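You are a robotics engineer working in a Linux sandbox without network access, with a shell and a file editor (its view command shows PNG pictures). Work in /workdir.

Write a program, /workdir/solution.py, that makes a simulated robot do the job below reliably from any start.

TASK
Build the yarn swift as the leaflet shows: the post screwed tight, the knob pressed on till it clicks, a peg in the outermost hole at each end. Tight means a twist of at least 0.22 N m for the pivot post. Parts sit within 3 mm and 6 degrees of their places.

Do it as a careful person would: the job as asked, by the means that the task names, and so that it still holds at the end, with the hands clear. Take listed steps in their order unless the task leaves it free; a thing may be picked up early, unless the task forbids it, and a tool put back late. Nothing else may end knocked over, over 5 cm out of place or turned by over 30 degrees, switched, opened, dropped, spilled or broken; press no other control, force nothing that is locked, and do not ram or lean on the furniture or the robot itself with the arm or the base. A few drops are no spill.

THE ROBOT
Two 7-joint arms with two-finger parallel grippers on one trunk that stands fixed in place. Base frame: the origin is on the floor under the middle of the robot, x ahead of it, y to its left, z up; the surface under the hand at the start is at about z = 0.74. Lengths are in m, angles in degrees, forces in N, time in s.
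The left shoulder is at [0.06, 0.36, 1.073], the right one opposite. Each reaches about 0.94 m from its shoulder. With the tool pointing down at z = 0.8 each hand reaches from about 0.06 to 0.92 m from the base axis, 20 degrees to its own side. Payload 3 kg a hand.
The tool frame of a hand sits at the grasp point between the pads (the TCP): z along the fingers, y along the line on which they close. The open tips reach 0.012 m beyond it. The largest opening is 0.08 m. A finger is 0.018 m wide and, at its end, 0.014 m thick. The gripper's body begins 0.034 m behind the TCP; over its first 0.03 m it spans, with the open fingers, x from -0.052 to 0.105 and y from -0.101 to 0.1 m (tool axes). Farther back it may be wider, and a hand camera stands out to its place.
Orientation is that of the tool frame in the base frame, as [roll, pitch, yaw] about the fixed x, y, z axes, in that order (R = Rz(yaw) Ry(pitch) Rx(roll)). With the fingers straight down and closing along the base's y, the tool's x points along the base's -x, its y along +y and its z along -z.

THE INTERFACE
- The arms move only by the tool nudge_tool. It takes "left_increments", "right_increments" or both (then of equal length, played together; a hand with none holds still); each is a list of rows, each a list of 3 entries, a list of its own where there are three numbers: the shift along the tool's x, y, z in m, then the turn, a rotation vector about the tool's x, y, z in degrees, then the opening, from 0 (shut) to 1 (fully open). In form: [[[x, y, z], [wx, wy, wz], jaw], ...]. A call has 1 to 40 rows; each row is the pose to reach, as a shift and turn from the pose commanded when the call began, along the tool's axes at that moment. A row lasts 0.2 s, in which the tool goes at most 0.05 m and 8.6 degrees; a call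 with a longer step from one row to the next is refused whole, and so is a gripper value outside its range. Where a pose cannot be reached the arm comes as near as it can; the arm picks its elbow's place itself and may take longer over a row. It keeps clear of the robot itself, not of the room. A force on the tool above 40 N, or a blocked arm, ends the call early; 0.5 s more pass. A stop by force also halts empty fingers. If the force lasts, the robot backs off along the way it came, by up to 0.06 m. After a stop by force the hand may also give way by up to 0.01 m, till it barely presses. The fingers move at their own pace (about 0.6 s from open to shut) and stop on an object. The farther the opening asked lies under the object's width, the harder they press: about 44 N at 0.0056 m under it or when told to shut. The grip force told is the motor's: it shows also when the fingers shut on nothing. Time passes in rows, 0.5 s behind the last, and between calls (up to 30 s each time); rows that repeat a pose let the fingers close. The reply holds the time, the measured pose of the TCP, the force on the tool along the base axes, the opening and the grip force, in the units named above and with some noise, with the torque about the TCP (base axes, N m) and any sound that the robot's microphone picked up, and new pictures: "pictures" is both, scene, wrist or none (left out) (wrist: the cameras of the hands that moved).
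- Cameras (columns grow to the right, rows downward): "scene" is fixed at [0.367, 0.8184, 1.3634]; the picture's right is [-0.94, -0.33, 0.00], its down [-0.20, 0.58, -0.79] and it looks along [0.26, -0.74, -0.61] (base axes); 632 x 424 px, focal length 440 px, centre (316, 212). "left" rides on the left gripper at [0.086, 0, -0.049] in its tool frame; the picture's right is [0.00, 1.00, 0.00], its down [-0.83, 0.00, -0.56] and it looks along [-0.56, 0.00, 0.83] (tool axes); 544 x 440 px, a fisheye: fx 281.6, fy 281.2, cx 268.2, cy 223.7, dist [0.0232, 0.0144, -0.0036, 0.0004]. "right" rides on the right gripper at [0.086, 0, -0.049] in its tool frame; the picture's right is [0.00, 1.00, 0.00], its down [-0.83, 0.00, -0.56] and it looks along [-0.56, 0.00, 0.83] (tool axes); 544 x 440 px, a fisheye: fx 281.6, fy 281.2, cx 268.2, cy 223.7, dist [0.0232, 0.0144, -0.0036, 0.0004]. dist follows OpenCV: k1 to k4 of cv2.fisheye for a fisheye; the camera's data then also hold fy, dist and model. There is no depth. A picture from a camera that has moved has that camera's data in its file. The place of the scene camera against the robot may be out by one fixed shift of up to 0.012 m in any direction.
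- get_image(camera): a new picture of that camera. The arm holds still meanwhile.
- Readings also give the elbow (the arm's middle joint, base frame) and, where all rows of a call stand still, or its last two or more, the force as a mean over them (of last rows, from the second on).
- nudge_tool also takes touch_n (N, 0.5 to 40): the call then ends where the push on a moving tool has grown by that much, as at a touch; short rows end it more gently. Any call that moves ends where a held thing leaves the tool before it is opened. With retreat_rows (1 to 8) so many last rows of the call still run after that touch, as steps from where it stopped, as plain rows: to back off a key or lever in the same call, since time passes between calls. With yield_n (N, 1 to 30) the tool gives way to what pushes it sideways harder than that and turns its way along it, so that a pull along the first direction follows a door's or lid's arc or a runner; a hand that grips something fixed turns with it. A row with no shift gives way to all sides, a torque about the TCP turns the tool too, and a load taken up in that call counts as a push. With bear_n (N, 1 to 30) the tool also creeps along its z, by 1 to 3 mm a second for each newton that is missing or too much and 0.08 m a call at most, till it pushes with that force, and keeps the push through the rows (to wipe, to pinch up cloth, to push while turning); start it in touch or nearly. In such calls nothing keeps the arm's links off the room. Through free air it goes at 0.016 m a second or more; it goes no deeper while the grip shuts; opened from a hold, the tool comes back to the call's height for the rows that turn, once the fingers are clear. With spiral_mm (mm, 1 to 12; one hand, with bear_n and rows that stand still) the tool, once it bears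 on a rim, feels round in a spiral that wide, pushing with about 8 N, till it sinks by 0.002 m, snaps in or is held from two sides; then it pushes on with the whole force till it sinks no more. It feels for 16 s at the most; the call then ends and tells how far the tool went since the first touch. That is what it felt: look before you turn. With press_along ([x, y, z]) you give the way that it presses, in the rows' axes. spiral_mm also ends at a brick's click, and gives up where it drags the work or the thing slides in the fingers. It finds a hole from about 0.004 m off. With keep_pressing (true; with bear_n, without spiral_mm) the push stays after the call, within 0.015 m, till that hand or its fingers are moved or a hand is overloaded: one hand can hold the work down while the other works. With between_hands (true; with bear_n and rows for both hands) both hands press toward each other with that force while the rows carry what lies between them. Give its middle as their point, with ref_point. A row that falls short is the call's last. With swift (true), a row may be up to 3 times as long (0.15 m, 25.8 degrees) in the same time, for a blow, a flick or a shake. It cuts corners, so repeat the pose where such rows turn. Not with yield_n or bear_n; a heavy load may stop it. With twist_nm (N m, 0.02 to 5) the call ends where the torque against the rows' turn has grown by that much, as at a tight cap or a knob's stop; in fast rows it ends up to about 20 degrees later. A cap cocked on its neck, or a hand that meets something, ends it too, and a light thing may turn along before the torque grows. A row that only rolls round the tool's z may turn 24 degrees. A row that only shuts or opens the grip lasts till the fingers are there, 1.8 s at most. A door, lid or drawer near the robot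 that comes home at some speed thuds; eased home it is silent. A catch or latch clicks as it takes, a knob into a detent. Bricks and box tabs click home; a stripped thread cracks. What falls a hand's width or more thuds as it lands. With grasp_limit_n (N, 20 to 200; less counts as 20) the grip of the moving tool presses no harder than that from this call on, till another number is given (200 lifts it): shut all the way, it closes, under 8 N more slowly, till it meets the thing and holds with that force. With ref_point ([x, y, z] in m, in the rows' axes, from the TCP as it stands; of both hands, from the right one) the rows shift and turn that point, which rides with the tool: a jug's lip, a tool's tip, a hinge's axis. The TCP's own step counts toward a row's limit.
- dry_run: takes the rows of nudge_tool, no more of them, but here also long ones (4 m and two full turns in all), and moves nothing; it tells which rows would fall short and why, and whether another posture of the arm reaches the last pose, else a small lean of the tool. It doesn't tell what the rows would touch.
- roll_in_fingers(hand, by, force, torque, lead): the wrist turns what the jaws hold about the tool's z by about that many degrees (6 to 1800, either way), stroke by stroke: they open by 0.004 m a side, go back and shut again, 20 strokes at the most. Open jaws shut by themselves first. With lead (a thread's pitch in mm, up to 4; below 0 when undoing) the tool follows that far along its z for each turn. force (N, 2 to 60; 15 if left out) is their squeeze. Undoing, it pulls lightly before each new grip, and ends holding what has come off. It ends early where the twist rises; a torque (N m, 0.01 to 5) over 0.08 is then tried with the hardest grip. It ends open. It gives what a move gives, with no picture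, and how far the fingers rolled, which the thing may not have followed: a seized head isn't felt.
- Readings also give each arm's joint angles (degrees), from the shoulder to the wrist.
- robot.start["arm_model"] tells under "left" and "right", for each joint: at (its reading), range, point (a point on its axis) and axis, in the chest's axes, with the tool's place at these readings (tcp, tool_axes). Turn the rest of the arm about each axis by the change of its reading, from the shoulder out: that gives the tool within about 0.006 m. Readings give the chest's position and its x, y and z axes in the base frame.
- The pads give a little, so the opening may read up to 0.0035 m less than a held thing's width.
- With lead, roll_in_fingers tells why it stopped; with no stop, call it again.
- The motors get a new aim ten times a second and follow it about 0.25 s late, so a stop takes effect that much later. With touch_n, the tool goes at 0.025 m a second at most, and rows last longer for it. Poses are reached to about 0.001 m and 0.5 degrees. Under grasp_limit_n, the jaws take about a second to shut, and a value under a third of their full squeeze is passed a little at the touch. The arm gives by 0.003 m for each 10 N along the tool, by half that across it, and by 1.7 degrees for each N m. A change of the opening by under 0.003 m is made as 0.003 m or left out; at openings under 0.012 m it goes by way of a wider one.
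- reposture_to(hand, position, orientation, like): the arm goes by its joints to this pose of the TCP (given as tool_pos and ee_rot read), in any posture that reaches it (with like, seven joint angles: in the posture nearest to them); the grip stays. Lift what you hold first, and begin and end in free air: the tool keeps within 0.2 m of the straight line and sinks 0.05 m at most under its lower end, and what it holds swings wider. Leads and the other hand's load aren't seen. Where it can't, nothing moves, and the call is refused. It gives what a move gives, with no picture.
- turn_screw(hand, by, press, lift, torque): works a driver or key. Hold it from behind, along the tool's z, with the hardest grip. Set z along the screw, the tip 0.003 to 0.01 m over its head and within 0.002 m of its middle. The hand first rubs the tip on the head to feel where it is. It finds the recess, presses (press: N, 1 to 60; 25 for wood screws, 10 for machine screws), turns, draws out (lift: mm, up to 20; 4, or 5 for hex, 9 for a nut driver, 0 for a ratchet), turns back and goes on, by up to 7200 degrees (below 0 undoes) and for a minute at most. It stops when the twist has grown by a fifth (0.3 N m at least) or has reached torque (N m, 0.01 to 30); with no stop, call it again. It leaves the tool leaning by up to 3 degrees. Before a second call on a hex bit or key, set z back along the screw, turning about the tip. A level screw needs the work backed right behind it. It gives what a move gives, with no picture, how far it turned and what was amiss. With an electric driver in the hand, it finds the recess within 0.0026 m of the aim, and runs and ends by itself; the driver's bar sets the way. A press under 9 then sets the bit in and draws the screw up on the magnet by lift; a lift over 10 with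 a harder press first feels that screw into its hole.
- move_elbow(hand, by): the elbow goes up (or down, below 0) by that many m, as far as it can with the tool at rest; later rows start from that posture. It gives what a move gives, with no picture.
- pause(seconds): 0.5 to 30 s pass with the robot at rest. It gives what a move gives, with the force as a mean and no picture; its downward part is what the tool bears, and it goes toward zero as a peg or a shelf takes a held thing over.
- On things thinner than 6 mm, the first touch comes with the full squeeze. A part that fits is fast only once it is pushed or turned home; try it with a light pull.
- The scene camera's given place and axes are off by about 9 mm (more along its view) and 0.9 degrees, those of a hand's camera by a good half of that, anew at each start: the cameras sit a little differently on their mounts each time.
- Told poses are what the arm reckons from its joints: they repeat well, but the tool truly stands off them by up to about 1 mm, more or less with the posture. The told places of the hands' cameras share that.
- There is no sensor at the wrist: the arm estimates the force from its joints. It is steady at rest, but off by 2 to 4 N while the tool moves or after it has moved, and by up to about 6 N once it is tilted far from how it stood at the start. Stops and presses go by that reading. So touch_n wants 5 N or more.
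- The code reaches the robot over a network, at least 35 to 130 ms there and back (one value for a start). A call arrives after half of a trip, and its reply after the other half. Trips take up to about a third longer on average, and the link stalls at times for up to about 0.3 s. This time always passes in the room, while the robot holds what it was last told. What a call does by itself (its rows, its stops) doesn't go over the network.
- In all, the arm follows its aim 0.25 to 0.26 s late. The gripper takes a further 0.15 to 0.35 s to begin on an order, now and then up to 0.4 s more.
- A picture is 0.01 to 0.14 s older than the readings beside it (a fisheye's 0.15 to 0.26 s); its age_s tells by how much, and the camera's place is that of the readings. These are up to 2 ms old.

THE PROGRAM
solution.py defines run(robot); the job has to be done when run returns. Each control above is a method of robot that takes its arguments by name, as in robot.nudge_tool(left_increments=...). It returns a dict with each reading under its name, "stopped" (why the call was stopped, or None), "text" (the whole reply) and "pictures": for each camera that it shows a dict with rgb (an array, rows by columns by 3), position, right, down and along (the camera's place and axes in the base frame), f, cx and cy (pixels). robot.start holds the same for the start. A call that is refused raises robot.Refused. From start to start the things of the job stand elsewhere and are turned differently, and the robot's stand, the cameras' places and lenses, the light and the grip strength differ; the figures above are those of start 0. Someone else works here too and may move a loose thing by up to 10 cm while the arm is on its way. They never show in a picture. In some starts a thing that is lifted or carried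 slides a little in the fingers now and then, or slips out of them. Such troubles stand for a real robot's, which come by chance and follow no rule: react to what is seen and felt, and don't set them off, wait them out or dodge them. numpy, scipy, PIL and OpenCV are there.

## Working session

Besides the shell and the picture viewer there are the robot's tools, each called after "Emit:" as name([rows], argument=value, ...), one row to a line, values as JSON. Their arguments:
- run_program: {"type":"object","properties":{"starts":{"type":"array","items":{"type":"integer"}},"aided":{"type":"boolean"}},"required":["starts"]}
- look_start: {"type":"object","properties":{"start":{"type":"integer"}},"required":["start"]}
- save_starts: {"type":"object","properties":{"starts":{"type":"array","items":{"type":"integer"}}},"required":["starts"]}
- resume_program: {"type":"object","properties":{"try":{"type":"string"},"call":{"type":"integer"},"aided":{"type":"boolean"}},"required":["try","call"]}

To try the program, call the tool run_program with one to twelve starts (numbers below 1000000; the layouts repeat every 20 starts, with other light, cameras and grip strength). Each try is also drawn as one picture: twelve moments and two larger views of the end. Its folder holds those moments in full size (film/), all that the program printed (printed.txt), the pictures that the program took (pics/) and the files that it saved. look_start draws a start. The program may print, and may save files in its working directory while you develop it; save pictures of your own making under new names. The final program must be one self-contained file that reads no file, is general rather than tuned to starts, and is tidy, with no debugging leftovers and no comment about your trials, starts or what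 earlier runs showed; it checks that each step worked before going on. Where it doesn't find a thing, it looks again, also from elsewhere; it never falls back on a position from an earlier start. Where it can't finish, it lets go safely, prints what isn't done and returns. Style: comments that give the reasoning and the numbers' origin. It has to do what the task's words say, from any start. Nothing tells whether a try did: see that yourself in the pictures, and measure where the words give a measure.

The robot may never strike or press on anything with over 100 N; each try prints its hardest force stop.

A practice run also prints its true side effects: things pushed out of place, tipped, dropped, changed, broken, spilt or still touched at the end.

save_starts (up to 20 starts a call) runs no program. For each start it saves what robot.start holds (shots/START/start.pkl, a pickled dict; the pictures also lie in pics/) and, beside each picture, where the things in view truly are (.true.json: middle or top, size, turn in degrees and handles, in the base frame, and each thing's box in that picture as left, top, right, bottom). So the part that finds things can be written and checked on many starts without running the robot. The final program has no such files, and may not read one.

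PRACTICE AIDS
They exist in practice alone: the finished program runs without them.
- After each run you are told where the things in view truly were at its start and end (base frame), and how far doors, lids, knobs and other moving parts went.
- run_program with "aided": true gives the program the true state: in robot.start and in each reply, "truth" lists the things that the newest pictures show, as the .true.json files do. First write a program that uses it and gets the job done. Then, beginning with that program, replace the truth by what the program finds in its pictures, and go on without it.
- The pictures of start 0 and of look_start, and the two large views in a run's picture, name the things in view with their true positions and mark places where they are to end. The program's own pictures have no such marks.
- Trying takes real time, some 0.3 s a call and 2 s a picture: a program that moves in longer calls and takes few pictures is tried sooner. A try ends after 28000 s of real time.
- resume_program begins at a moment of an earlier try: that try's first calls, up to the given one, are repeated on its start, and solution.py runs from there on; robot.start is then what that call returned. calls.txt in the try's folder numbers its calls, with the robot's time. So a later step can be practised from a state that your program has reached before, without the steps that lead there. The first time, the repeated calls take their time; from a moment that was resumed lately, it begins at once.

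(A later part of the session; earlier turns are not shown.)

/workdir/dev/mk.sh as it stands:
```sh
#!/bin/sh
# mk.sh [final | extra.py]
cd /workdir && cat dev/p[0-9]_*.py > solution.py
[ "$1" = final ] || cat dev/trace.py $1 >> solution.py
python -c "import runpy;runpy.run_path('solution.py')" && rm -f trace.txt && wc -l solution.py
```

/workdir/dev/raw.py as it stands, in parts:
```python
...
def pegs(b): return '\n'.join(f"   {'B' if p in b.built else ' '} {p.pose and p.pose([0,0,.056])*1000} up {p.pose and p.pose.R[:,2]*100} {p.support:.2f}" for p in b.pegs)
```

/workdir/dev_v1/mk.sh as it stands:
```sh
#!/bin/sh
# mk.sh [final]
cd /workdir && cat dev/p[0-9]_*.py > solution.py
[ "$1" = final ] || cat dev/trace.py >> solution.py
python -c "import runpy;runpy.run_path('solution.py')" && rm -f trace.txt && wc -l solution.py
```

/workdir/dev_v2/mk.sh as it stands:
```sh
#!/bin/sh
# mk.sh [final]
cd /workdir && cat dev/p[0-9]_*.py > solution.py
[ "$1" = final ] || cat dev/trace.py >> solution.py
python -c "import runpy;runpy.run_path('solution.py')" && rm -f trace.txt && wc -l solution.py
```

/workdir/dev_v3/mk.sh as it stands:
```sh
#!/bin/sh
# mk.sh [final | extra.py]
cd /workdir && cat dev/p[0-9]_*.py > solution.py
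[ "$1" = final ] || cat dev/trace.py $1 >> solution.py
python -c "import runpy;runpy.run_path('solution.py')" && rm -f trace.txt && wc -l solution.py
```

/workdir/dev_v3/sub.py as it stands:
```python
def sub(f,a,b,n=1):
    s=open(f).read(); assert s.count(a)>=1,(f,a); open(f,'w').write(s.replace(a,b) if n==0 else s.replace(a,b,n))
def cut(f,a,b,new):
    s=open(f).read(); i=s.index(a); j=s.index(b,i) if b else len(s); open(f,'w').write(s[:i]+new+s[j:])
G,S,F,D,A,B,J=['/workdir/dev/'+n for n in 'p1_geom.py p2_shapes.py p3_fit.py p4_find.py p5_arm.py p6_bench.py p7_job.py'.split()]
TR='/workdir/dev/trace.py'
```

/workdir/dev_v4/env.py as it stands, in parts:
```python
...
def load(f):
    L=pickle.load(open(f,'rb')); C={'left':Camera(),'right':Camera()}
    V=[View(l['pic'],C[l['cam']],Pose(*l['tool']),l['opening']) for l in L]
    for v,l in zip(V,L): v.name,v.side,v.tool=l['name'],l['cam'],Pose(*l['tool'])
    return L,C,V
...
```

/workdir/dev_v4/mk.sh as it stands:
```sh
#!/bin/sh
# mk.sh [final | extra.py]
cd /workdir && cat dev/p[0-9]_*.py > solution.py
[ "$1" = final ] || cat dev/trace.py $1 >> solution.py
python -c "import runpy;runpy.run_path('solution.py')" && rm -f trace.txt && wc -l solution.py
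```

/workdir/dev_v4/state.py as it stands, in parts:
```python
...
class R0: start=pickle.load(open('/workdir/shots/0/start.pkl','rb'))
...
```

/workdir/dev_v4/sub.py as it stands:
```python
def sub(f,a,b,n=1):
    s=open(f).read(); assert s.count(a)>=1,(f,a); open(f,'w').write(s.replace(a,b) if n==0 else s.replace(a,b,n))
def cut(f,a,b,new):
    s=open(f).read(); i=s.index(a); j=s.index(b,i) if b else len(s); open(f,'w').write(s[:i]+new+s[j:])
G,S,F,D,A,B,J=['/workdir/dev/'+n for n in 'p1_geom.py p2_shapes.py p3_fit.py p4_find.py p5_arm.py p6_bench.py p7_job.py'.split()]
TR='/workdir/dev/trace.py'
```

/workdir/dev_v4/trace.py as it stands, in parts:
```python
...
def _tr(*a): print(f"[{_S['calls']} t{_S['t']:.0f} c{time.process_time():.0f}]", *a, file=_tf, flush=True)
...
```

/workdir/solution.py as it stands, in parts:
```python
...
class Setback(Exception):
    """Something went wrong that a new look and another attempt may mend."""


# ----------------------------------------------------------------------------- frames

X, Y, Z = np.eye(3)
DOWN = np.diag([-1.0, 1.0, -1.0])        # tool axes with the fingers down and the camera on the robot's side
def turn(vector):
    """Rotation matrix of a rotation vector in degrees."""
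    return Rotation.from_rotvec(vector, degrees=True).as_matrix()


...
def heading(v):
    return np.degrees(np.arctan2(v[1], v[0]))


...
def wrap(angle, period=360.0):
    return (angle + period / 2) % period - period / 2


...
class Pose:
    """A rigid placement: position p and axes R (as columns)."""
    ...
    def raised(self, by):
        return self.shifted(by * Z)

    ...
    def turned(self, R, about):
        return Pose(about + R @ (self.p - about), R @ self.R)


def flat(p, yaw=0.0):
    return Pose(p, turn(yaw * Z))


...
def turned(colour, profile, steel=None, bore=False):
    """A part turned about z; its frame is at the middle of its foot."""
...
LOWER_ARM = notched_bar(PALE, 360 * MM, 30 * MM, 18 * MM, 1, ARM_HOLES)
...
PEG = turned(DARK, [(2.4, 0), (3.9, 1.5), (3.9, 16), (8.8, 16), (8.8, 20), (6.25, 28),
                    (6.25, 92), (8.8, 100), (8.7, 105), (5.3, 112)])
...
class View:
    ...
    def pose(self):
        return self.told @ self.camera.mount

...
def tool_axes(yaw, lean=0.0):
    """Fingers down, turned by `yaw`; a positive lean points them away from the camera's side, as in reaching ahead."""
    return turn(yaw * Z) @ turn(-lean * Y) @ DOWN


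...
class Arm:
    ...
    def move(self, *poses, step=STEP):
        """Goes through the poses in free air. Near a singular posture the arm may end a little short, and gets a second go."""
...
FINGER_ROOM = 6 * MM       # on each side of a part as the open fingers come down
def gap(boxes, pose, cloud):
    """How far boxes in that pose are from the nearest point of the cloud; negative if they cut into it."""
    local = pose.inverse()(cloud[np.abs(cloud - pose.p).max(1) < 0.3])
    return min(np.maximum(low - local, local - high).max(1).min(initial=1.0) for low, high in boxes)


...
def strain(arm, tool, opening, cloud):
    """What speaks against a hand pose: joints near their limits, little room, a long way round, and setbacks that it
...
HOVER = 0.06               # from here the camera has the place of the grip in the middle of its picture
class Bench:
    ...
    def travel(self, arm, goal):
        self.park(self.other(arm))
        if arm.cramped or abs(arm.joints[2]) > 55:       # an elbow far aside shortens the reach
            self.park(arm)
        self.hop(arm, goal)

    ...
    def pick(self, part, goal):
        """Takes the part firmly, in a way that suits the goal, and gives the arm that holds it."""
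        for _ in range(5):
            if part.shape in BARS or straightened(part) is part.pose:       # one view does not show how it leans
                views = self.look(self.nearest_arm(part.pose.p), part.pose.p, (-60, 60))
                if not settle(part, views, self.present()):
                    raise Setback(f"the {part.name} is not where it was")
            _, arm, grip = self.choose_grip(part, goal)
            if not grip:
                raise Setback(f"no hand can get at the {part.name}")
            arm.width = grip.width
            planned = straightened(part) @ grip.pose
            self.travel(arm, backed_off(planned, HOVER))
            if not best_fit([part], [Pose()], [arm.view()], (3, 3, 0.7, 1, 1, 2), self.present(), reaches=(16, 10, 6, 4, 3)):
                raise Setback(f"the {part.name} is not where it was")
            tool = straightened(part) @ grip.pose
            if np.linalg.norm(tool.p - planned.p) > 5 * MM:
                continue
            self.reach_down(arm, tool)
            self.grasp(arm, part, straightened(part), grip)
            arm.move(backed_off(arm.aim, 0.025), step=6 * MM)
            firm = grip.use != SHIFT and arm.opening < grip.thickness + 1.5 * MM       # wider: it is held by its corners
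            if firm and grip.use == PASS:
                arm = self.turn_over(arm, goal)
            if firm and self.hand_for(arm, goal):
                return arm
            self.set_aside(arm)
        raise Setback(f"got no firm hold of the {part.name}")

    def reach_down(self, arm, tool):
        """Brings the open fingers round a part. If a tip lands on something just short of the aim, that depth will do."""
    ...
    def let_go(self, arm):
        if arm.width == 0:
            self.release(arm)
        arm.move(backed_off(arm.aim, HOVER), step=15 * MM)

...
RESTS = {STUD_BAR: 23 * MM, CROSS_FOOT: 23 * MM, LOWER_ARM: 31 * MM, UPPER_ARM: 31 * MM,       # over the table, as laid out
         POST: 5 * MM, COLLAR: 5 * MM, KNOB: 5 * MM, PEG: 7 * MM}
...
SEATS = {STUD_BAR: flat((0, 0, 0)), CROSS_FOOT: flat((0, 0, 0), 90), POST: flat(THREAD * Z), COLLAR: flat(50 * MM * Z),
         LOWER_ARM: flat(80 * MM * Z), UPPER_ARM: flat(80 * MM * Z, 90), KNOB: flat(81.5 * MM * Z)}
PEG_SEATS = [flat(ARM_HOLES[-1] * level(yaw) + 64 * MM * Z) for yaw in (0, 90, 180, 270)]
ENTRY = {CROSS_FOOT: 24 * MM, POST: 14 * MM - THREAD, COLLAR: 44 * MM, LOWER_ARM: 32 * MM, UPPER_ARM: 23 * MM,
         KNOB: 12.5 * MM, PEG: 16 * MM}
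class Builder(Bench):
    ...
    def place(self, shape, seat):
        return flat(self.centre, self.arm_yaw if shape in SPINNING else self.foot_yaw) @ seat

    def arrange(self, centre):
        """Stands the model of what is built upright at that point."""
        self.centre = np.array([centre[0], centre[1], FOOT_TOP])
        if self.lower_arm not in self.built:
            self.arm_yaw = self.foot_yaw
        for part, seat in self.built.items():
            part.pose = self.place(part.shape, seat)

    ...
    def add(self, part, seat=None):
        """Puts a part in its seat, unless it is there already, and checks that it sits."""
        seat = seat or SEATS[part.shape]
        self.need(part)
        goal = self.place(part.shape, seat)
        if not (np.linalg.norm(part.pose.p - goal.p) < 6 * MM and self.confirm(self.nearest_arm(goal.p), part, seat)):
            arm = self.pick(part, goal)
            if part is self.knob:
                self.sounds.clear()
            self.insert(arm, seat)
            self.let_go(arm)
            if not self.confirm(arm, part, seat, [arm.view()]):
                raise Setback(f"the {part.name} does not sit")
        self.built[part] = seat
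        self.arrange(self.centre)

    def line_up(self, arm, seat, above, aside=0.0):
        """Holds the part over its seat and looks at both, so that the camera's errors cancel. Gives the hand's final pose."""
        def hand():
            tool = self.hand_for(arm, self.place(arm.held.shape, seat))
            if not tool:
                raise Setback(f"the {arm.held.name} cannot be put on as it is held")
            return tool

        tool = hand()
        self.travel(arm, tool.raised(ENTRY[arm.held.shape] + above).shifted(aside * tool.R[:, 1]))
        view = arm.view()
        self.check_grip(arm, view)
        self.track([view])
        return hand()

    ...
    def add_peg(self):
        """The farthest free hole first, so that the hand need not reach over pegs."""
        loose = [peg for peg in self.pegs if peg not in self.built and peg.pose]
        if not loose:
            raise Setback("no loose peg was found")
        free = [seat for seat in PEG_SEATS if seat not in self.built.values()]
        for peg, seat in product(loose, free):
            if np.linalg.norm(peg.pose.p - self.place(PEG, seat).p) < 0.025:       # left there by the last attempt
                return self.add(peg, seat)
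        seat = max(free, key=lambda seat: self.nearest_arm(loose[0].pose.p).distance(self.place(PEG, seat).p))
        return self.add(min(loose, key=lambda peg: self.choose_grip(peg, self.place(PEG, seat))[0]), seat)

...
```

```bash
cd /workdir
python - <<'EOF'
exec(open('dev/sub.py').read())
sub(G,'''may mend."""
''','''may mend."""


class NoRoom(Setback):
    """No hand can get at a part."""
''')
sub(B,'''raise Setback(f"no hand can get at the {part.name}")''','''raise NoRoom(f"no hand can get at the {part.name}")''')
sub(J,'''            arm = self.pick(part, goal)
            if part is self.knob:''','''            try:
                arm = self.pick(part, goal)
            except NoRoom:
                self.uncover(part)
                raise
            if part is self.knob:''')
sub(J,'''    def line_up(self''','''    def free_holes(self):
        return [seat for seat in PEG_SEATS if seat not in self.built.values()]

    def uncover(self, part):
        """Spins the arms till a part that fell under them lies midway between two. The open fingers lead an empty end round."""
        offset = part.pose(part.shape.height / 2 * Z) - self.centre
        least = wrap(heading(offset) - self.arm_yaw - 45, 90)
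        # An arm's length and half the hand's width make 0.3 m; farther out, it is not the arms that are in the way.
        if self.upper_arm not in self.built or np.linalg.norm(offset) > 0.3 or abs(least) < 5:
            return
        cloud, width, options = self.cloud(*self.built), LOWER_ARM.width + 2 * FINGER_ROOM, []
        for angle in least, least - np.copysign(90, least):
            spins = [Pose().turned(turn(by * Z), self.centre) for by in np.linspace(0, angle, 25)]
            if min(gap(bar.shape.boxes, spin @ bar.pose, cloud) for spin in spins for bar in (self.lower_arm, self.upper_arm)) < 0.012:
                continue
            for arm, seat, yaw in product(self.arms, self.free_holes(), (0, 180)):
                way = [spin @ self.place(PEG, seat) @ Pose(ENTRY[PEG] * Z, tool_axes(heading(seat.p) + yaw)) for spin in spins]
                options.append((max(strain(arm, tool, width, cloud) for tool in way[::4]) + abs(angle) / 45, angle, arm, way))
        cost, angle, arm, way = min(options, key=lambda option: option[0], default=[np.inf] * 4)
        if cost < np.inf:
            arm.width = width
            self.travel(arm, way[0].raised(HOVER))
            self.reach_down(arm, way[0])
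            arm.move(*way)
            self.arm_yaw += angle
            self.arrange(self.centre)
            self.let_go(arm)

    def line_up(self''')
sub(J,'''        free = [seat for seat in PEG_SEATS if seat not in self.built.values()]
''','''        free = self.free_holes()
''')
sub(J,'''for spin in spins for bar in (self.lower_arm, self.upper_arm)) < 0.012:''','''for spin in spins
                   for bar in (self.lower_arm, self.upper_arm)) < 0.012:''')
EOF
cat > dev/res.py <<'EOF'
# res.py: solution.py that goes on from the finished-but-for-a-peg state of 035_start136
exec(open('/workdir/dev/raw.py').read())
import base64
cal=base64.b64encode(open('/workdir/runs/035_start136/cal.pk','rb').read() and pickle.dumps(pickle.load(open('/workdir/runs/035_start136/cal.pk','rb'))[:2])).decode()
open('/workdir/dev/res_extra.py','w').write(f'''
import base64
_init2 = Builder.__init__
def _new2(b, robot):
    robot.start.setdefault("arm_model", {R0.start['arm_model']!r})
    _init2(b, robot)
    cams, poses = pickle.loads(base64.b64decode({cal!r}))
    for a in b.arms:
        p, R, t = cams[a.side]; a.camera.mount, a.camera.tint, a.camera.calibrated = Pose(p, R), t, True
    for t, p in zip(b.things, poses):
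        t.pose = Pose(*p)
        if t.shape in RESTS: t.handled, t.home = True, t.pose
    b.built = {{p: SEATS[p.shape] for p in (b.stud_bar, b.cross_foot, b.post, b.collar, b.lower_arm, b.upper_arm, b.knob)}}
    b.built[b.post] = flat((0, 0, 0)); b.built.update(zip(b.pegs, PEG_SEATS)); b.screwing = 3; b.sounds.append('heard snap')
    b.foot_yaw, b.arm_yaw = -103, 77; b.arrange((.563, .056))
    if {sys.argv[1]}: b.table = np.ones((9, 9))
Builder.__init__ = _new2
''')
os.system('/workdir/dev/mk.sh dev/res_extra.py')
EOF
python dev/res.py 1
```

```text
1829 solution.py
```

Emit:
resume_program(try="035_start136", call=371, aided=true)

```text
start 136: the program ran to its end; ended at 858 s after 52 calls; force stops 0; side effects: none; picture: runs/040_start136/film.png
truly, at the start (base frame, m): studded foot bar middle [0.564, 0.057, 0.758], turned -101.0 degrees; cross foot middle [0.7, 0.256, 0.763], turned 9.0 degrees; bearing collar middle [0.451, -0.235, 0.751], turned -80.0 degrees; notched arm middle [0.616, 0.511, 0.758], turned 164.0 degrees; notched arm middle [0.64, 0.374, 0.762], turned -8.0 degrees; yarn peg middle [0.598, -0.202, 0.803], turned -80.0 degrees; yarn peg middle [0.606, -0.246, 0.803], turned -80.0 degrees; yarn peg middle [0.614, -0.29, 0.803], turned -80.0 degrees; yarn peg middle [0.621, -0.335, 0.803], turned -80.0 degrees; pivot post middle [0.536, -0.342, 0.792], turned -80.0 degrees; axle knob middle [0.462, -0.294, 0.76], turned -80.0 degrees; blue peg tray middle [0.531, -0.282, 0.751], turned -80.0 degrees; blue arm tray middle [0.639, 0.37, 0.746], turned -98.0 degrees
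truly, at the end (base frame, m): studded foot bar middle [0.563, 0.056, 0.758], turned -103.0 degrees; cross foot middle [0.563, 0.056, 0.752], turned -13.0 degrees; notched arm middle [0.563, 0.056, 0.834], turned 77.0 degrees; notched arm middle [0.563, 0.056, 0.834], turned -13.0 degrees; yarn peg middle [0.6, 0.215, 0.883], turned -68.0 degrees; yarn peg middle [0.722, 0.019, 0.883], turned -86.0 degrees; yarn peg middle [0.405, 0.093, 0.883], turned -112.0 degrees; yarn peg middle [0.526, -0.102, 0.883], turned -74.0 degrees; pivot post middle [0.563, 0.056, 0.81], turned -82.0 degrees; axle knob middle [0.563, 0.056, 0.86], turned -79.0 degrees; blue arm tray middle [0.639, 0.37, 0.746], turned -98.0 degrees
[8] looking the swift over: the peg does not sit
[52] The swift is built.
```

```bash
cd /workdir && grep -E "choose|grasp|sink|check_grip |sits" runs/040_start136/trace.txt | cut -c1-190 | head -20; python dev/res.py 0
```

```text
[4 t762 c1] fit#1 sits<g [0, 1] 0.97 KNOB [562.2  55.9 844.4] y-103.0 up[-0.8  0.3] 0.97
[4 t762 c1] sits knob True goal [562.   56.2 844.5] y-103.0 up[0. 0.]
[4 t762 c2] fit#3 sits<g [0, 1] 0.96 PEG [597.5 215.5 828. ] y77.2 up[-0.2  0.1] 0.96
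[4 t762 c2] sits peg True goal [598.1 215.2 827. ] y77.2 up[0. 0.]
[4 t762 c3] fit#5 sits<g [0, 1] 0.6 PEG [399.6  89.1 833.7] y76.8 up[ -0.8 -12.3] 0.60
[4 t762 c3] sits peg False goal [403.   92.3 827. ] y77.2 up[0. 0.]
[8 t773 c4] fit#7 sits<g [2, 3] 0.36 PEG [404.2  91.1 834. ] y76.8 up[-5.7 -1.8] 0.36
[8 t773 c4] sits peg False goal [403.6  94.1 827. ] y76.7 up[0. 0.]
[31 t819 c11] choose_grip peg cost 1.0 left [ 0.  0. 82.] y-3.4 up[0. 0.] use 0
[36 t832 c11] grasp peg at [397.6  68.4 915.9] y73.9 up[ 5.5 19.3] opening 13.0 grip [-0.3  0.  82.2] y90.0 up[ 0.1 -0. ] j [  3.8   3.8  42.3 139.1 -25.9  51.8 -41.2]
[39 t836 c12] check_grip opening 12.7 grip [-0.8 -0.  80.4] y90.0 up[1.1 0.1]
[44 t842 c12] sink short 0.4 lag 0.4 err [-0.3  0.2] [403.7  93.1 911.8] y76.8 up[0.4 0.9] j [ -0.2  -3.7  38.7 149.2   2.5  33.9 -66.8] F [-2.1 -2.4  0.9]
[47 t846 c13] fit#15 sits<g [16] 0.98 PEG [403.8  93.4 828.7] y76.9 up[0.2 0.6] 0.98
[47 t846 c13] sits peg True goal [404.   93.4 827. ] y76.9 up[0. 0.]
[51 t853 c13] fit#17 sits<g [17, 18] 0.95 KNOB [561.6  56.  844.3] y-102.9 up[-1.2  0.1] 0.95
[51 t853 c13] sits knob True goal [562.   56.3 844.5] y-102.9 up[0. 0.]
[51 t853 c13] fit#19 sits<g [17, 18] 0.97 PEG [598.9 215.  826.4] y76.9 up[-0.1  0.2] 0.97
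[51 t853 c13] sits peg True goal [598.8 215.1 827. ] y76.9 up[0. 0.]
[51 t853 c14] fit#21 sits<g [17, 18] 0.99 PEG [403.8  93.4 828.1] y76.9 up[ 0.1 -0.1] 0.99
[51 t853 c14] sits peg True goal [403.2  93.1 827. ] y76.9 up[0. 0.]
1829 solution.py
```

Emit:
resume_program(try="035_start136", call=503, aided=true)

```text
start 136: the program ran to its end; ended at 1494 s after 87 calls; force stops 0; side effects: none; picture: runs/041_start136/film.png
truly, at the start (base frame, m): studded foot bar middle [0.564, 0.057, 0.758], turned -101.0 degrees; cross foot middle [0.7, 0.256, 0.763], turned 9.0 degrees; bearing collar middle [0.451, -0.235, 0.751], turned -80.0 degrees; notched arm middle [0.616, 0.511, 0.758], turned 164.0 degrees; notched arm middle [0.64, 0.374, 0.762], turned -8.0 degrees; yarn peg middle [0.598, -0.202, 0.803], turned -80.0 degrees; yarn peg middle [0.606, -0.246, 0.803], turned -80.0 degrees; yarn peg middle [0.614, -0.29, 0.803], turned -80.0 degrees; yarn peg middle [0.621, -0.335, 0.803], turned -80.0 degrees; pivot post middle [0.536, -0.342, 0.792], turned -80.0 degrees; axle knob middle [0.462, -0.294, 0.76], turned -80.0 degrees; blue peg tray middle [0.531, -0.282, 0.751], turned -80.0 degrees; blue arm tray middle [0.639, 0.37, 0.746], turned -98.0 degrees
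truly, at the end (base frame, m): studded foot bar middle [0.563, 0.056, 0.758], turned -103.0 degrees; cross foot middle [0.563, 0.056, 0.752], turned -13.0 degrees; notched arm middle [0.564, 0.056, 0.834], turned 64.0 degrees; notched arm middle [0.563, 0.056, 0.834], turned -27.0 degrees; yarn peg middle [0.634, 0.204, 0.883], turned -80.0 degrees; yarn peg middle [0.71, -0.017, 0.883], turned -98.0 degrees; yarn peg middle [0.418, 0.13, 0.883], turned -153.0 degrees; yarn peg middle [0.493, -0.091, 0.883], turned -86.0 degrees; pivot post middle [0.563, 0.056, 0.81], turned -82.0 degrees; axle knob middle [0.563, 0.056, 0.86], turned -79.0 degrees; blue arm tray middle [0.639, 0.37, 0.746], turned -98.0 degrees
[30] putting in a peg: no hand can get at the peg
[87] The swift is built.
```

```bash
cd /workdir; grep -E "choose|grasp|sink|reach_down|nudge" runs/041_start136/trace.txt | cut -c1-170 | head -20
cat > dev/tilt.py <<'EOF'

_insert = Builder.insert
def _ins(s, arm, seat):
    _insert(s, arm, seat)
    if arm.held.shape is PEG:
        T = s.robot.get_image(camera=arm.side)["truth"]
        A = [t for t in T if t["name"] == "notched arm"]; P = min((t for t in T if t["name"] == "yarn peg"), key=lambda t: np.linalg.norm(t["centre"] - arm.pose.p))
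        _tr("TILT", [round(1000 * (t["foot_top_z"][1] - t["foot_top_z"][0] - .018) / 2, 1) for t in A], "r", round(1000 * np.hypot(*(np.array(P["centre"]) - A[0]["centre"])[:2]), 1), "z", P["centre"][2])
Builder.insert = _ins
EOF
dev/mk.sh dev/tilt.py
```

```text
[17 t1237 c121] choose_grip peg cost inf 
[22 t1278 c194] choose_grip peg cost inf 
[28 t1327 c195] reach_down err [-0.7  0.1  0.3]
[49 t1369 c236] choose_grip peg cost 7.0 left [-9.3 -2.1 45. ] y-167.5 up[55.9 12.4] use 1
[54 t1411 c238] choose_grip peg cost 7.0 left [-9.4 -1.5 45. ] y-170.7 up[56.5  9.3] use 1
[58 t1420 c238] reach_down err [ 0.5 -0.5  0.1]
[59 t1422 c238] grasp peg at [382.3  10.2 759.7] y152.7 up[4.4 9. ] opening 11.5 grip [45.6 -0.   9.7] y90.0 up[-57.3   0. ] j [ 25.4  29.2  19.7 134.1 -43.7  28.3  56.3]
[66 t1446 c242] grasp peg at [ 519.9   -8.9 1095.8] y-90.0 up[-0.   0.1] opening 12.7 grip [-0.6 -0.  82.3] y90.0 up[-0.2  0. ] j [  5.6   5.1  32.8 109.5  -2.9  66.2 -50
[78 t1469 c244] sink short -0.2 lag -0.2 err [0.2 0. ] [420.8 129.6 913. ] y-162.2 up[-0.5 -0.2] j [ 21.9  25.8  33.6 113.1 -18.8  47.   48.1] F [-2.4 -0.5  1.8]
1821 solution.py
```

Emit:
run_program(starts=[140,141,142,143,144,145,146,147,148,149,150,156], aided=true)

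```text
start 140: the program ran to its end; ended at 857 s after 402 calls; force stops 0; side effects: none; picture: runs/042_start140/film.png
truly, at the start (base frame, m): studded foot bar middle [0.704, 0.068, 0.758], turned -109.0 degrees; cross foot middle [0.64, 0.278, 0.76], turned -25.0 degrees; bearing collar middle [0.507, -0.187, 0.751], turned -97.0 degrees; notched arm middle [0.726, 0.469, 0.762], turned -8.0 degrees; notched arm middle [0.717, 0.402, 0.762], turned -8.0 degrees; yarn peg middle [0.657, -0.199, 0.803], turned -97.0 degrees; yarn peg middle [0.651, -0.243, 0.803], turned -97.0 degrees; yarn peg middle [0.645, -0.288, 0.803], turned -97.0 degrees; yarn peg middle [0.639, -0.333, 0.803], turned -97.0 degrees; pivot post middle [0.556, -0.314, 0.792], turned -97.0 degrees; axle knob middle [0.499, -0.246, 0.76], turned -97.0 degrees; blue peg tray middle [0.569, -0.255, 0.751], turned -97.0 degrees; blue arm tray middle [0.716, 0.398, 0.746], turned -98.0 degrees
truly, at the end (base frame, m): studded foot bar middle [0.645, 0.05, 0.758], turned -112.0 degrees; cross foot middle [0.645, 0.05, 0.752], turned -22.0 degrees; notched arm middle [0.645, 0.05, 0.834], turned 68.0 degrees; notched arm middle [0.645, 0.05, 0.834], turned -21.0 degrees; yarn peg middle [0.494, 0.11, 0.883], turned -101.0 degrees; yarn peg middle [0.585, -0.101, 0.883], turned -96.0 degrees; yarn peg middle [0.797, -0.01, 0.883], turned -94.0 degrees; yarn peg middle [0.705, 0.201, 0.883], turned -119.0 degrees; pivot post middle [0.645, 0.05, 0.81], turned -116.0 degrees; axle knob middle [0.645, 0.05, 0.86], turned -94.0 degrees; blue arm tray middle [0.716, 0.398, 0.746], turned -98.0 degrees
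[402] The swift is built.

start 141: the program ran to its end; ended at 802 s after 393 calls; force stops 0; side effects: none; picture: runs/042_start141/film.png
truly, at the start (base frame, m): studded foot bar middle [0.606, -0.039, 0.758], turned -125.0 degrees; cross foot middle [0.577, 0.173, 0.751], turned -19.0 degrees; bearing collar middle [0.434, -0.272, 0.751], turned -103.0 degrees; notched arm middle [0.754, 0.429, 0.749], turned -13.0 degrees; notched arm middle [0.678, 0.31, 0.762], turned -13.0 degrees; yarn peg middle [0.582, -0.298, 0.803], turned -103.0 degrees; yarn peg middle [0.572, -0.341, 0.803], turned -103.0 degrees; yarn peg middle [0.562, -0.385, 0.803], turned -103.0 degrees; yarn peg middle [0.552, -0.429, 0.803], turned -103.0 degrees; pivot post middle [0.471, -0.403, 0.792], turned -103.0 degrees; axle knob middle [0.421, -0.33, 0.76], turned -103.0 degrees; blue peg tray middle [0.489, -0.346, 0.751], turned -103.0 degrees; blue arm tray middle [0.677, 0.306, 0.746], turned -103.0 degrees
truly, at the end (base frame, m): studded foot bar middle [0.606, -0.04, 0.758], turned -127.0 degrees; cross foot middle [0.606, -0.04, 0.752], turned -37.0 degrees; bearing collar middle [0.606, -0.04, 0.819], turned -97.0 degrees; notched arm middle [0.606, -0.039, 0.834], turned 54.0 degrees; notched arm middle [0.606, -0.04, 0.834], turned -36.0 degrees; yarn peg middle [0.51, -0.171, 0.883], turned -110.0 degrees; yarn peg middle [0.475, 0.057, 0.883], turned -80.0 degrees; yarn peg middle [0.737, -0.136, 0.883], turned -109.0 degrees; yarn peg middle [0.702, 0.092, 0.883], turned 158.0 degrees; pivot post middle [0.606, -0.04, 0.81], turned -118.0 degrees; axle knob middle [0.606, -0.04, 0.86], turned -107.0 degrees; blue peg tray middle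 [0.489, -0.346, 0.751], turned -103.0 degrees
[393] The swift is built.

start 142: the program ran to its end; ended at 868 s after 402 calls; force stops 0; side effects: none; picture: runs/042_start142/film.png
truly, at the start (base frame, m): studded foot bar middle [0.583, 0.006, 0.758], turned -111.0 degrees; cross foot middle [0.458, 0.194, 0.759], turned -93.0 degrees; bearing collar middle [0.414, -0.24, 0.751], turned -74.0 degrees; notched arm middle [0.592, 0.493, 0.749], turned -6.0 degrees; notched arm middle [0.562, 0.337, 0.762], turned -6.0 degrees; yarn peg middle [0.556, -0.191, 0.803], turned -74.0 degrees; yarn peg middle [0.569, -0.234, 0.803], turned -74.0 degrees; yarn peg middle [0.581, -0.277, 0.803], turned -74.0 degrees; yarn peg middle [0.594, -0.321, 0.803], turned -74.0 degrees; pivot post middle [0.51, -0.337, 0.792], turned -74.0 degrees; axle knob middle [0.431, -0.298, 0.76], turned -74.0 degrees; blue peg tray middle [0.498, -0.278, 0.751], turned -74.0 degrees
truly, at the end (base frame, m): studded foot bar middle [0.567, 0.021, 0.758], turned -111.0 degrees; cross foot middle [0.567, 0.021, 0.752], turned -22.0 degrees; bearing collar middle [0.567, 0.021, 0.819], turned -78.0 degrees; notched arm middle [0.567, 0.021, 0.834], turned 69.0 degrees; notched arm middle [0.567, 0.021, 0.834], turned -21.0 degrees; yarn peg middle [0.626, 0.172, 0.883], turned -105.0 degrees; yarn peg middle [0.415, 0.08, 0.883], turned -62.0 degrees; yarn peg middle [0.507, -0.131, 0.883], turned -68.0 degrees; yarn peg middle [0.719, -0.039, 0.883], turned -74.0 degrees; pivot post middle [0.567, 0.021, 0.81], turned -86.0 degrees; axle knob middle [0.567, 0.021, 0.86], turned -81.0 degrees; blue arm tray middle [0.562, 0.333, 0.746], turned -96.0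 degrees
[402] The swift is built.

start 143: the program ran to its end; ended at 842 s after 414 calls; force stops 0; side effects: none; picture: runs/042_start143/film.png
truly, at the start (base frame, m): studded foot bar middle [0.526, -0.094, 0.758], turned -87.0 degrees; cross foot middle [0.688, 0.007, 0.759], turned 99.0 degrees; bearing collar middle [0.384, -0.412, 0.751], turned -83.0 degrees; notched arm middle [0.613, 0.271, 0.762], turned -15.0 degrees; notched arm middle [0.599, 0.173, 0.762], turned -9.0 degrees; yarn peg middle [0.531, -0.386, 0.803], turned -83.0 degrees; yarn peg middle [0.537, -0.431, 0.803], turned -83.0 degrees; yarn peg middle [0.543, -0.475, 0.803], turned -83.0 degrees; yarn peg middle [0.548, -0.52, 0.803], turned -83.0 degrees; pivot post middle [0.463, -0.523, 0.792], turned -83.0 degrees; axle knob middle [0.391, -0.472, 0.76], turned -83.0 degrees; blue peg tray middle [0.461, -0.463, 0.751], turned -83.0 degrees; blue arm tray middle [0.598, 0.169, 0.746], turned -99.0 degrees
truly, at the end (base frame, m): studded foot bar middle [0.524, -0.094, 0.758], turned -89.0 degrees; cross foot middle [0.524, -0.094, 0.752], turned -178.0 degrees; bearing collar middle [0.524, -0.094, 0.819], turned -85.0 degrees; notched arm middle [0.524, -0.094, 0.834], turned -88.0 degrees; notched arm middle [0.524, -0.094, 0.834], turned 2.0 degrees; yarn peg middle [0.361, -0.099, 0.883], turned -85.0 degrees; yarn peg middle [0.53, -0.257, 0.883], turned -88.0 degrees; yarn peg middle [0.518, 0.069, 0.883], turned -81.0 degrees; yarn peg middle [0.687, -0.089, 0.883], turned -82.0 degrees; pivot post middle [0.524, -0.094, 0.81], turned -85.0 degrees; axle knob middle [0.524, -0.094, 0.86], turned -70.0 degrees; blue peg tray middle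 [0.462, -0.461, 0.751], turned -82.0 degrees
[282] putting on the knob: the knob is not where it was
[414] The swift is built.

start 144: the program ran to its end; ended at 840 s after 400 calls; force stops 0; side effects: none; picture: runs/042_start144/film.png
truly, at the start (base frame, m): studded foot bar middle [0.681, 0.048, 0.758], turned -86.0 degrees; cross foot middle [0.624, 0.317, 0.764], turned 15.0 degrees; bearing collar middle [0.606, -0.2, 0.751], turned -79.0 degrees; notched arm middle [0.566, 0.577, 0.758], turned -148.0 degrees; notched arm middle [0.622, 0.436, 0.762], turned 6.0 degrees; yarn peg middle [0.752, -0.164, 0.803], turned -79.0 degrees; yarn peg middle [0.761, -0.208, 0.803], turned -79.0 degrees; yarn peg middle [0.769, -0.252, 0.803], turned -79.0 degrees; yarn peg middle [0.778, -0.297, 0.803], turned -79.0 degrees; pivot post middle [0.693, -0.305, 0.792], turned -79.0 degrees; axle knob middle [0.618, -0.259, 0.76], turned -79.0 degrees; blue arm tray middle [0.623, 0.432, 0.746], turned -84.0 degrees
truly, at the end (base frame, m): studded foot bar middle [0.651, 0.033, 0.758], turned -87.0 degrees; cross foot middle [0.651, 0.033, 0.752], turned 3.0 degrees; bearing collar middle [0.651, 0.033, 0.819], turned -86.0 degrees; notched arm middle [0.651, 0.033, 0.834], turned 93.0 degrees; notched arm middle [0.65, 0.033, 0.834], turned 3.0 degrees; yarn peg middle [0.66, -0.13, 0.883], turned -76.0 degrees; yarn peg middle [0.488, 0.025, 0.883], turned -81.0 degrees; yarn peg middle [0.642, 0.196, 0.883], turned -74.0 degrees; yarn peg middle [0.813, 0.042, 0.883], turned -95.0 degrees; pivot post middle [0.651, 0.033, 0.81], turned -70.0 degrees; axle knob middle [0.651, 0.033, 0.86], turned -75.0 degrees; blue arm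 tray middle [0.623, 0.432, 0.746], turned -84.0 degrees
[400] The swift is built.

start 145: the program ran to its end; ended at 786 s after 380 calls; force stops 0; side effects: none; picture: runs/042_start145/film.png
truly, at the start (base frame, m): studded foot bar middle [0.568, -0.068, 0.758], turned -110.0 degrees; cross foot middle [0.527, 0.163, 0.751], turned -20.0 degrees; bearing collar middle [0.429, -0.306, 0.751], turned -105.0 degrees; notched arm middle [0.709, 0.375, 0.762], turned -17.0 degrees; notched arm middle [0.689, 0.31, 0.762], turned -17.0 degrees; yarn peg middle [0.576, -0.338, 0.803], turned -105.0 degrees; yarn peg middle [0.564, -0.382, 0.803], turned -105.0 degrees; yarn peg middle [0.552, -0.425, 0.803], turned -105.0 degrees; yarn peg middle [0.541, -0.469, 0.803], turned -105.0 degrees; pivot post middle [0.46, -0.439, 0.792], turned -105.0 degrees; axle knob middle [0.413, -0.364, 0.76], turned -105.0 degrees; blue peg tray middle [0.481, -0.383, 0.751], turned -105.0 degrees
truly, at the end (base frame, m): studded foot bar middle [0.567, -0.068, 0.758], turned -111.0 degrees; cross foot middle [0.567, -0.068, 0.752], turned -21.0 degrees; bearing collar middle [0.567, -0.069, 0.819], turned -96.0 degrees; notched arm middle [0.567, -0.068, 0.834], turned -110.0 degrees; notched arm middle [0.567, -0.068, 0.834], turned -19.0 degrees; yarn peg middle [0.511, -0.221, 0.883], turned -95.0 degrees; yarn peg middle [0.721, -0.121, 0.883], turned -122.0 degrees; yarn peg middle [0.413, -0.015, 0.883], turned -94.0 degrees; yarn peg middle [0.623, 0.085, 0.883], turned -99.0 degrees; pivot post middle [0.567, -0.068, 0.81], turned -119.0 degrees; axle knob middle [0.567, -0.068, 0.86], turned -100.0 degrees; blue peg tray middle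 [0.481, -0.383, 0.751], turned -105.0 degrees
[380] The swift is built.

start 146: the program ran to its end; ended at 787 s after 384 calls; force stops 0; side effects: none; picture: runs/042_start146/film.png
truly, at the start (base frame, m): studded foot bar middle [0.52, 0.018, 0.758], turned -94.0 degrees; cross foot middle [0.36, 0.021, 0.751], turned 68.0 degrees; bearing collar middle [0.383, -0.312, 0.751], turned -85.0 degrees; notched arm middle [0.492, 0.383, 0.762], turned 7.0 degrees; notched arm middle [0.5, 0.316, 0.762], turned 7.0 degrees; yarn peg middle [0.531, -0.291, 0.803], turned -85.0 degrees; yarn peg middle [0.535, -0.336, 0.803], turned -85.0 degrees; yarn peg middle [0.539, -0.381, 0.803], turned -85.0 degrees; yarn peg middle [0.543, -0.426, 0.803], turned -85.0 degrees; pivot post middle [0.458, -0.426, 0.792], turned -85.0 degrees; axle knob middle [0.388, -0.372, 0.76], turned -85.0 degrees; yarn swift leaflet middle [0.827, -0.036, 0.873], turned -93.0 degrees; blue peg tray middle [0.458, -0.366, 0.751], turned -85.0 degrees; blue arm tray middle [0.5, 0.312, 0.746], turned -83.0 degrees
truly, at the end (base frame, m): studded foot bar middle [0.518, 0.018, 0.758], turned -96.0 degrees; cross foot middle [0.518, 0.017, 0.752], turned -6.0 degrees; notched arm middle [0.518, 0.018, 0.834], turned -95.0 degrees; notched arm middle [0.518, 0.017, 0.834], turned -5.0 degrees; yarn peg middle [0.533, 0.179, 0.883], turned -80.0 degrees; yarn peg middle [0.503, -0.145, 0.883], turned -85.0 degrees; yarn peg middle [0.356, 0.031, 0.883], turned -84.0 degrees; yarn peg middle [0.68, 0.003, 0.883], turned -80.0 degrees; pivot post middle [0.518, 0.018, 0.81], turned -98.0 degrees; axle knob middle [0.518, 0.018, 0.86], turned -91.0 degrees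; blue peg tray middle [0.457, -0.366, 0.751], turned -85.0 degrees; blue arm tray middle [0.5, 0.312, 0.746], turned -83.0 degrees
[384] The swift is built.

start 147: the program ran to its end; ended at 877 s after 400 calls; force stops 0; side effects: none; picture: runs/042_start147/film.png
truly, at the start (base frame, m): studded foot bar middle [0.606, 0.12, 0.758], turned -97.0 degrees; cross foot middle [0.649, 0.328, 0.758], turned 7.0 degrees; bearing collar middle [0.477, -0.149, 0.751], turned -100.0 degrees; notched arm middle [0.533, 0.622, 0.757], turned -15.0 degrees; notched arm middle [0.567, 0.465, 0.762], turned 3.0 degrees; yarn peg middle [0.627, -0.166, 0.803], turned -100.0 degrees; yarn peg middle [0.619, -0.211, 0.803], turned -100.0 degrees; yarn peg middle [0.612, -0.255, 0.803], turned -100.0 degrees; yarn peg middle [0.604, -0.299, 0.803], turned -100.0 degrees; pivot post middle [0.522, -0.278, 0.792], turned -100.0 degrees; axle knob middle [0.467, -0.208, 0.76], turned -100.0 degrees; blue peg tray middle [0.537, -0.22, 0.751], turned -100.0 degrees; yarn swift leaflet middle [0.932, 0.138, 0.873], turned -96.0 degrees; blue arm tray middle [0.567, 0.461, 0.746], turned -87.0 degrees
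truly, at the end (base frame, m): studded foot bar middle [0.606, 0.105, 0.758], turned -99.0 degrees; cross foot middle [0.606, 0.105, 0.752], turned -9.0 degrees; notched arm middle [0.606, 0.105, 0.834], turned -100.0 degrees; notched arm middle [0.606, 0.105, 0.834], turned -10.0 degrees; yarn peg middle [0.634, 0.266, 0.883], turned -102.0 degrees; yarn peg middle [0.578, -0.055, 0.883], turned -92.0 degrees; yarn peg middle [0.445, 0.133, 0.883], turned -104.0 degrees; yarn peg middle [0.767, 0.077, 0.883], turned -120.0 degrees; pivot post middle [0.606, 0.105, 0.81], turned -110.0 degrees; axle knob middle [0.606, 0.105, 0.86], turned -97.0 degrees; blue arm tray middle [0.567, 0.461, 0.746], turned -87.0 degrees
[400] The swift is built.

start 148: the program ran to its end; ended at 809 s after 382 calls; force stops 0; side effects: none; picture: runs/042_start148/film.png
truly, at the start (base frame, m): studded foot bar middle [0.586, 0.071, 0.758], turned -102.0 degrees; cross foot middle [0.502, 0.177, 0.751], turned -75.0 degrees; bearing collar middle [0.44, -0.188, 0.751], turned -104.0 degrees; notched arm middle [0.681, 0.511, 0.762], turned 151.0 degrees; notched arm middle [0.63, 0.404, 0.762], turned -10.0 degrees; yarn peg middle [0.588, -0.217, 0.803], turned -104.0 degrees; yarn peg middle [0.577, -0.261, 0.803], turned -104.0 degrees; yarn peg middle [0.566, -0.304, 0.803], turned -104.0 degrees; yarn peg middle [0.555, -0.348, 0.803], turned -104.0 degrees; pivot post middle [0.474, -0.32, 0.792], turned -104.0 degrees; axle knob middle [0.426, -0.246, 0.76], turned -104.0 degrees; blue peg tray middle [0.494, -0.263, 0.751], turned -104.0 degrees; blue arm tray middle [0.629, 0.4, 0.746], turned -100.0 degrees; yarn swift leaflet middle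 [0.907, -0.024, 0.873], turned -102.0 degrees
truly, at the end (base frame, m): studded foot bar middle [0.586, 0.072, 0.758], turned -104.0 degrees; cross foot middle [0.586, 0.071, 0.752], turned -14.0 degrees; notched arm middle [0.586, 0.072, 0.834], turned 76.0 degrees; notched arm middle [0.586, 0.072, 0.834], turned -13.0 degrees; yarn peg middle [0.427, 0.107, 0.883], turned -98.0 degrees; yarn peg middle [0.546, -0.086, 0.883], turned -97.0 degrees; yarn peg middle [0.745, 0.036, 0.883], turned -111.0 degrees; yarn peg middle [0.626, 0.23, 0.883], turned -84.0 degrees; pivot post middle [0.586, 0.072, 0.81], turned -113.0 degrees; axle knob middle [0.586, 0.072, 0.86], turned -102.0 degrees; blue arm tray middle [0.629, 0.4, 0.746], turned -100.0 degrees
[382] The swift is built.

start 149: the program ran to its end; ended at 834 s after 413 calls; force stops 0; side effects: none; picture: runs/042_start149/film.png
truly, at the start (base frame, m): studded foot bar middle [0.479, 0.105, 0.758], turned -101.0 degrees; cross foot middle [0.458, 0.303, 0.764], turned -159.0 degrees; bearing collar middle [0.419, -0.184, 0.751], turned -75.0 degrees; notched arm middle [0.432, 0.525, 0.749], turned -164.0 degrees; notched arm middle [0.449, 0.396, 0.762], turned 15.0 degrees; yarn peg middle [0.562, -0.139, 0.803], turned -75.0 degrees; yarn peg middle [0.573, -0.183, 0.803], turned -75.0 degrees; yarn peg middle [0.585, -0.226, 0.803], turned -75.0 degrees; yarn peg middle [0.596, -0.27, 0.803], turned -75.0 degrees; pivot post middle [0.512, -0.284, 0.792], turned -75.0 degrees; axle knob middle [0.434, -0.242, 0.76], turned -75.0 degrees; blue peg tray middle [0.502, -0.224, 0.751], turned -75.0 degrees; yarn swift leaflet middle [0.832, 0.133, 0.873],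 turned -79.0 degrees; blue arm tray middle [0.45, 0.392, 0.746], turned -75.0 degrees
truly, at the end (base frame, m): studded foot bar middle [0.478, 0.106, 0.758], turned -103.0 degrees; cross foot middle [0.478, 0.106, 0.752], turned 167.0 degrees; notched arm middle [0.478, 0.106, 0.834], turned 77.0 degrees; notched arm middle [0.478, 0.106, 0.834], turned -13.0 degrees; yarn peg middle [0.319, 0.143, 0.883], turned -72.0 degrees; yarn peg middle [0.637, 0.068, 0.883], turned -72.0 degrees; yarn peg middle [0.442, -0.053, 0.883], turned -82.0 degrees; yarn peg middle [0.515, 0.264, 0.883], turned -82.0 degrees; pivot post middle [0.478, 0.106, 0.81], turned -80.0 degrees; axle knob middle [0.478, 0.106, 0.86], turned -74.0 degrees; blue arm tray middle [0.45, 0.392, 0.746], turned -75.0 degrees
[413] The swift is built.

start 150: the program ran to its end; ended at 857 s after 395 calls; force stops 0; side effects: none; picture: runs/042_start150/film.png
truly, at the start (base frame, m): studded foot bar middle [0.734, 0.08, 0.758], turned -106.0 degrees; cross foot middle [0.68, 0.186, 0.758], turned -101.0 degrees; bearing collar middle [0.559, -0.191, 0.751], turned -117.0 degrees; notched arm middle [0.857, 0.333, 0.762], turned -10.0 degrees; notched arm middle [0.819, 0.398, 0.762], turned -7.0 degrees; yarn peg middle [0.696, -0.252, 0.803], turned -117.0 degrees; yarn peg middle [0.676, -0.292, 0.803], turned -117.0 degrees; yarn peg middle [0.656, -0.332, 0.803], turned -117.0 degrees; yarn peg middle [0.636, -0.372, 0.803], turned -117.0 degrees; pivot post middle [0.563, -0.327, 0.792], turned -117.0 degrees; axle knob middle [0.532, -0.244, 0.76], turned -117.0 degrees; blue peg tray middle [0.595, -0.276, 0.751], turned -117.0 degrees
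truly, at the end (base frame, m): studded foot bar middle [0.674, 0.006, 0.758], turned -171.0 degrees; cross foot middle [0.674, 0.006, 0.752], turned 98.0 degrees; bearing collar middle [0.674, 0.006, 0.819], turned -113.0 degrees; notched arm middle [0.674, 0.006, 0.834], turned 8.0 degrees; notched arm middle [0.674, 0.006, 0.834], turned -81.0 degrees; yarn peg middle [0.513, -0.018, 0.883], turned -124.0 degrees; yarn peg middle [0.698, -0.155, 0.883], turned -119.0 degrees; yarn peg middle [0.65, 0.167, 0.883], turned -124.0 degrees; yarn peg middle [0.836, 0.03, 0.883], turned 179.0 degrees; pivot post middle [0.674, 0.006, 0.81], turned -129.0 degrees; axle knob middle [0.674, 0.006, 0.86], turned -114.0 degrees
[395] The swift is built.

start 156: the program ran to its end; ended at 804 s after 395 calls; force stops 0; side effects: none; picture: runs/042_start156/film.png
truly, at the start (base frame, m): studded foot bar middle [0.564, 0.057, 0.758], turned -101.0 degrees; cross foot middle [0.7, 0.256, 0.763], turned 9.0 degrees; bearing collar middle [0.451, -0.235, 0.751], turned -80.0 degrees; notched arm middle [0.616, 0.511, 0.758], turned 164.0 degrees; notched arm middle [0.64, 0.374, 0.762], turned -8.0 degrees; yarn peg middle [0.598, -0.202, 0.803], turned -80.0 degrees; yarn peg middle [0.606, -0.246, 0.803], turned -80.0 degrees; yarn peg middle [0.614, -0.29, 0.803], turned -80.0 degrees; yarn peg middle [0.621, -0.335, 0.803], turned -80.0 degrees; pivot post middle [0.536, -0.342, 0.792], turned -80.0 degrees; axle knob middle [0.462, -0.294, 0.76], turned -80.0 degrees; blue peg tray middle [0.531, -0.282, 0.751], turned -80.0 degrees; blue arm tray middle [0.639, 0.37, 0.746], turned -98.0 degrees; yarn swift leaflet middle [0.949, -0.003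, 0.873], turned -101.0 degrees
truly, at the end (base frame, m): studded foot bar middle [0.562, 0.06, 0.758], turned -103.0 degrees; cross foot middle [0.562, 0.06, 0.752], turned -12.0 degrees; notched arm middle [0.562, 0.06, 0.834], turned 77.0 degrees; notched arm middle [0.562, 0.06, 0.834], turned -13.0 degrees; yarn peg middle [0.598, 0.219, 0.883], turned -81.0 degrees; yarn peg middle [0.72, 0.024, 0.883], turned -88.0 degrees; yarn peg middle [0.525, -0.099, 0.883], turned -83.0 degrees; yarn peg middle [0.403, 0.095, 0.883], turned -82.0 degrees; pivot post middle [0.562, 0.06, 0.81], turned -81.0 degrees; axle knob middle [0.562, 0.06, 0.86], turned -77.0 degrees; blue arm tray middle [0.639, 0.37, 0.746], turned -98.0 degrees
[272] putting on the knob: the knob is not where it was
[395] The swift is built.
```

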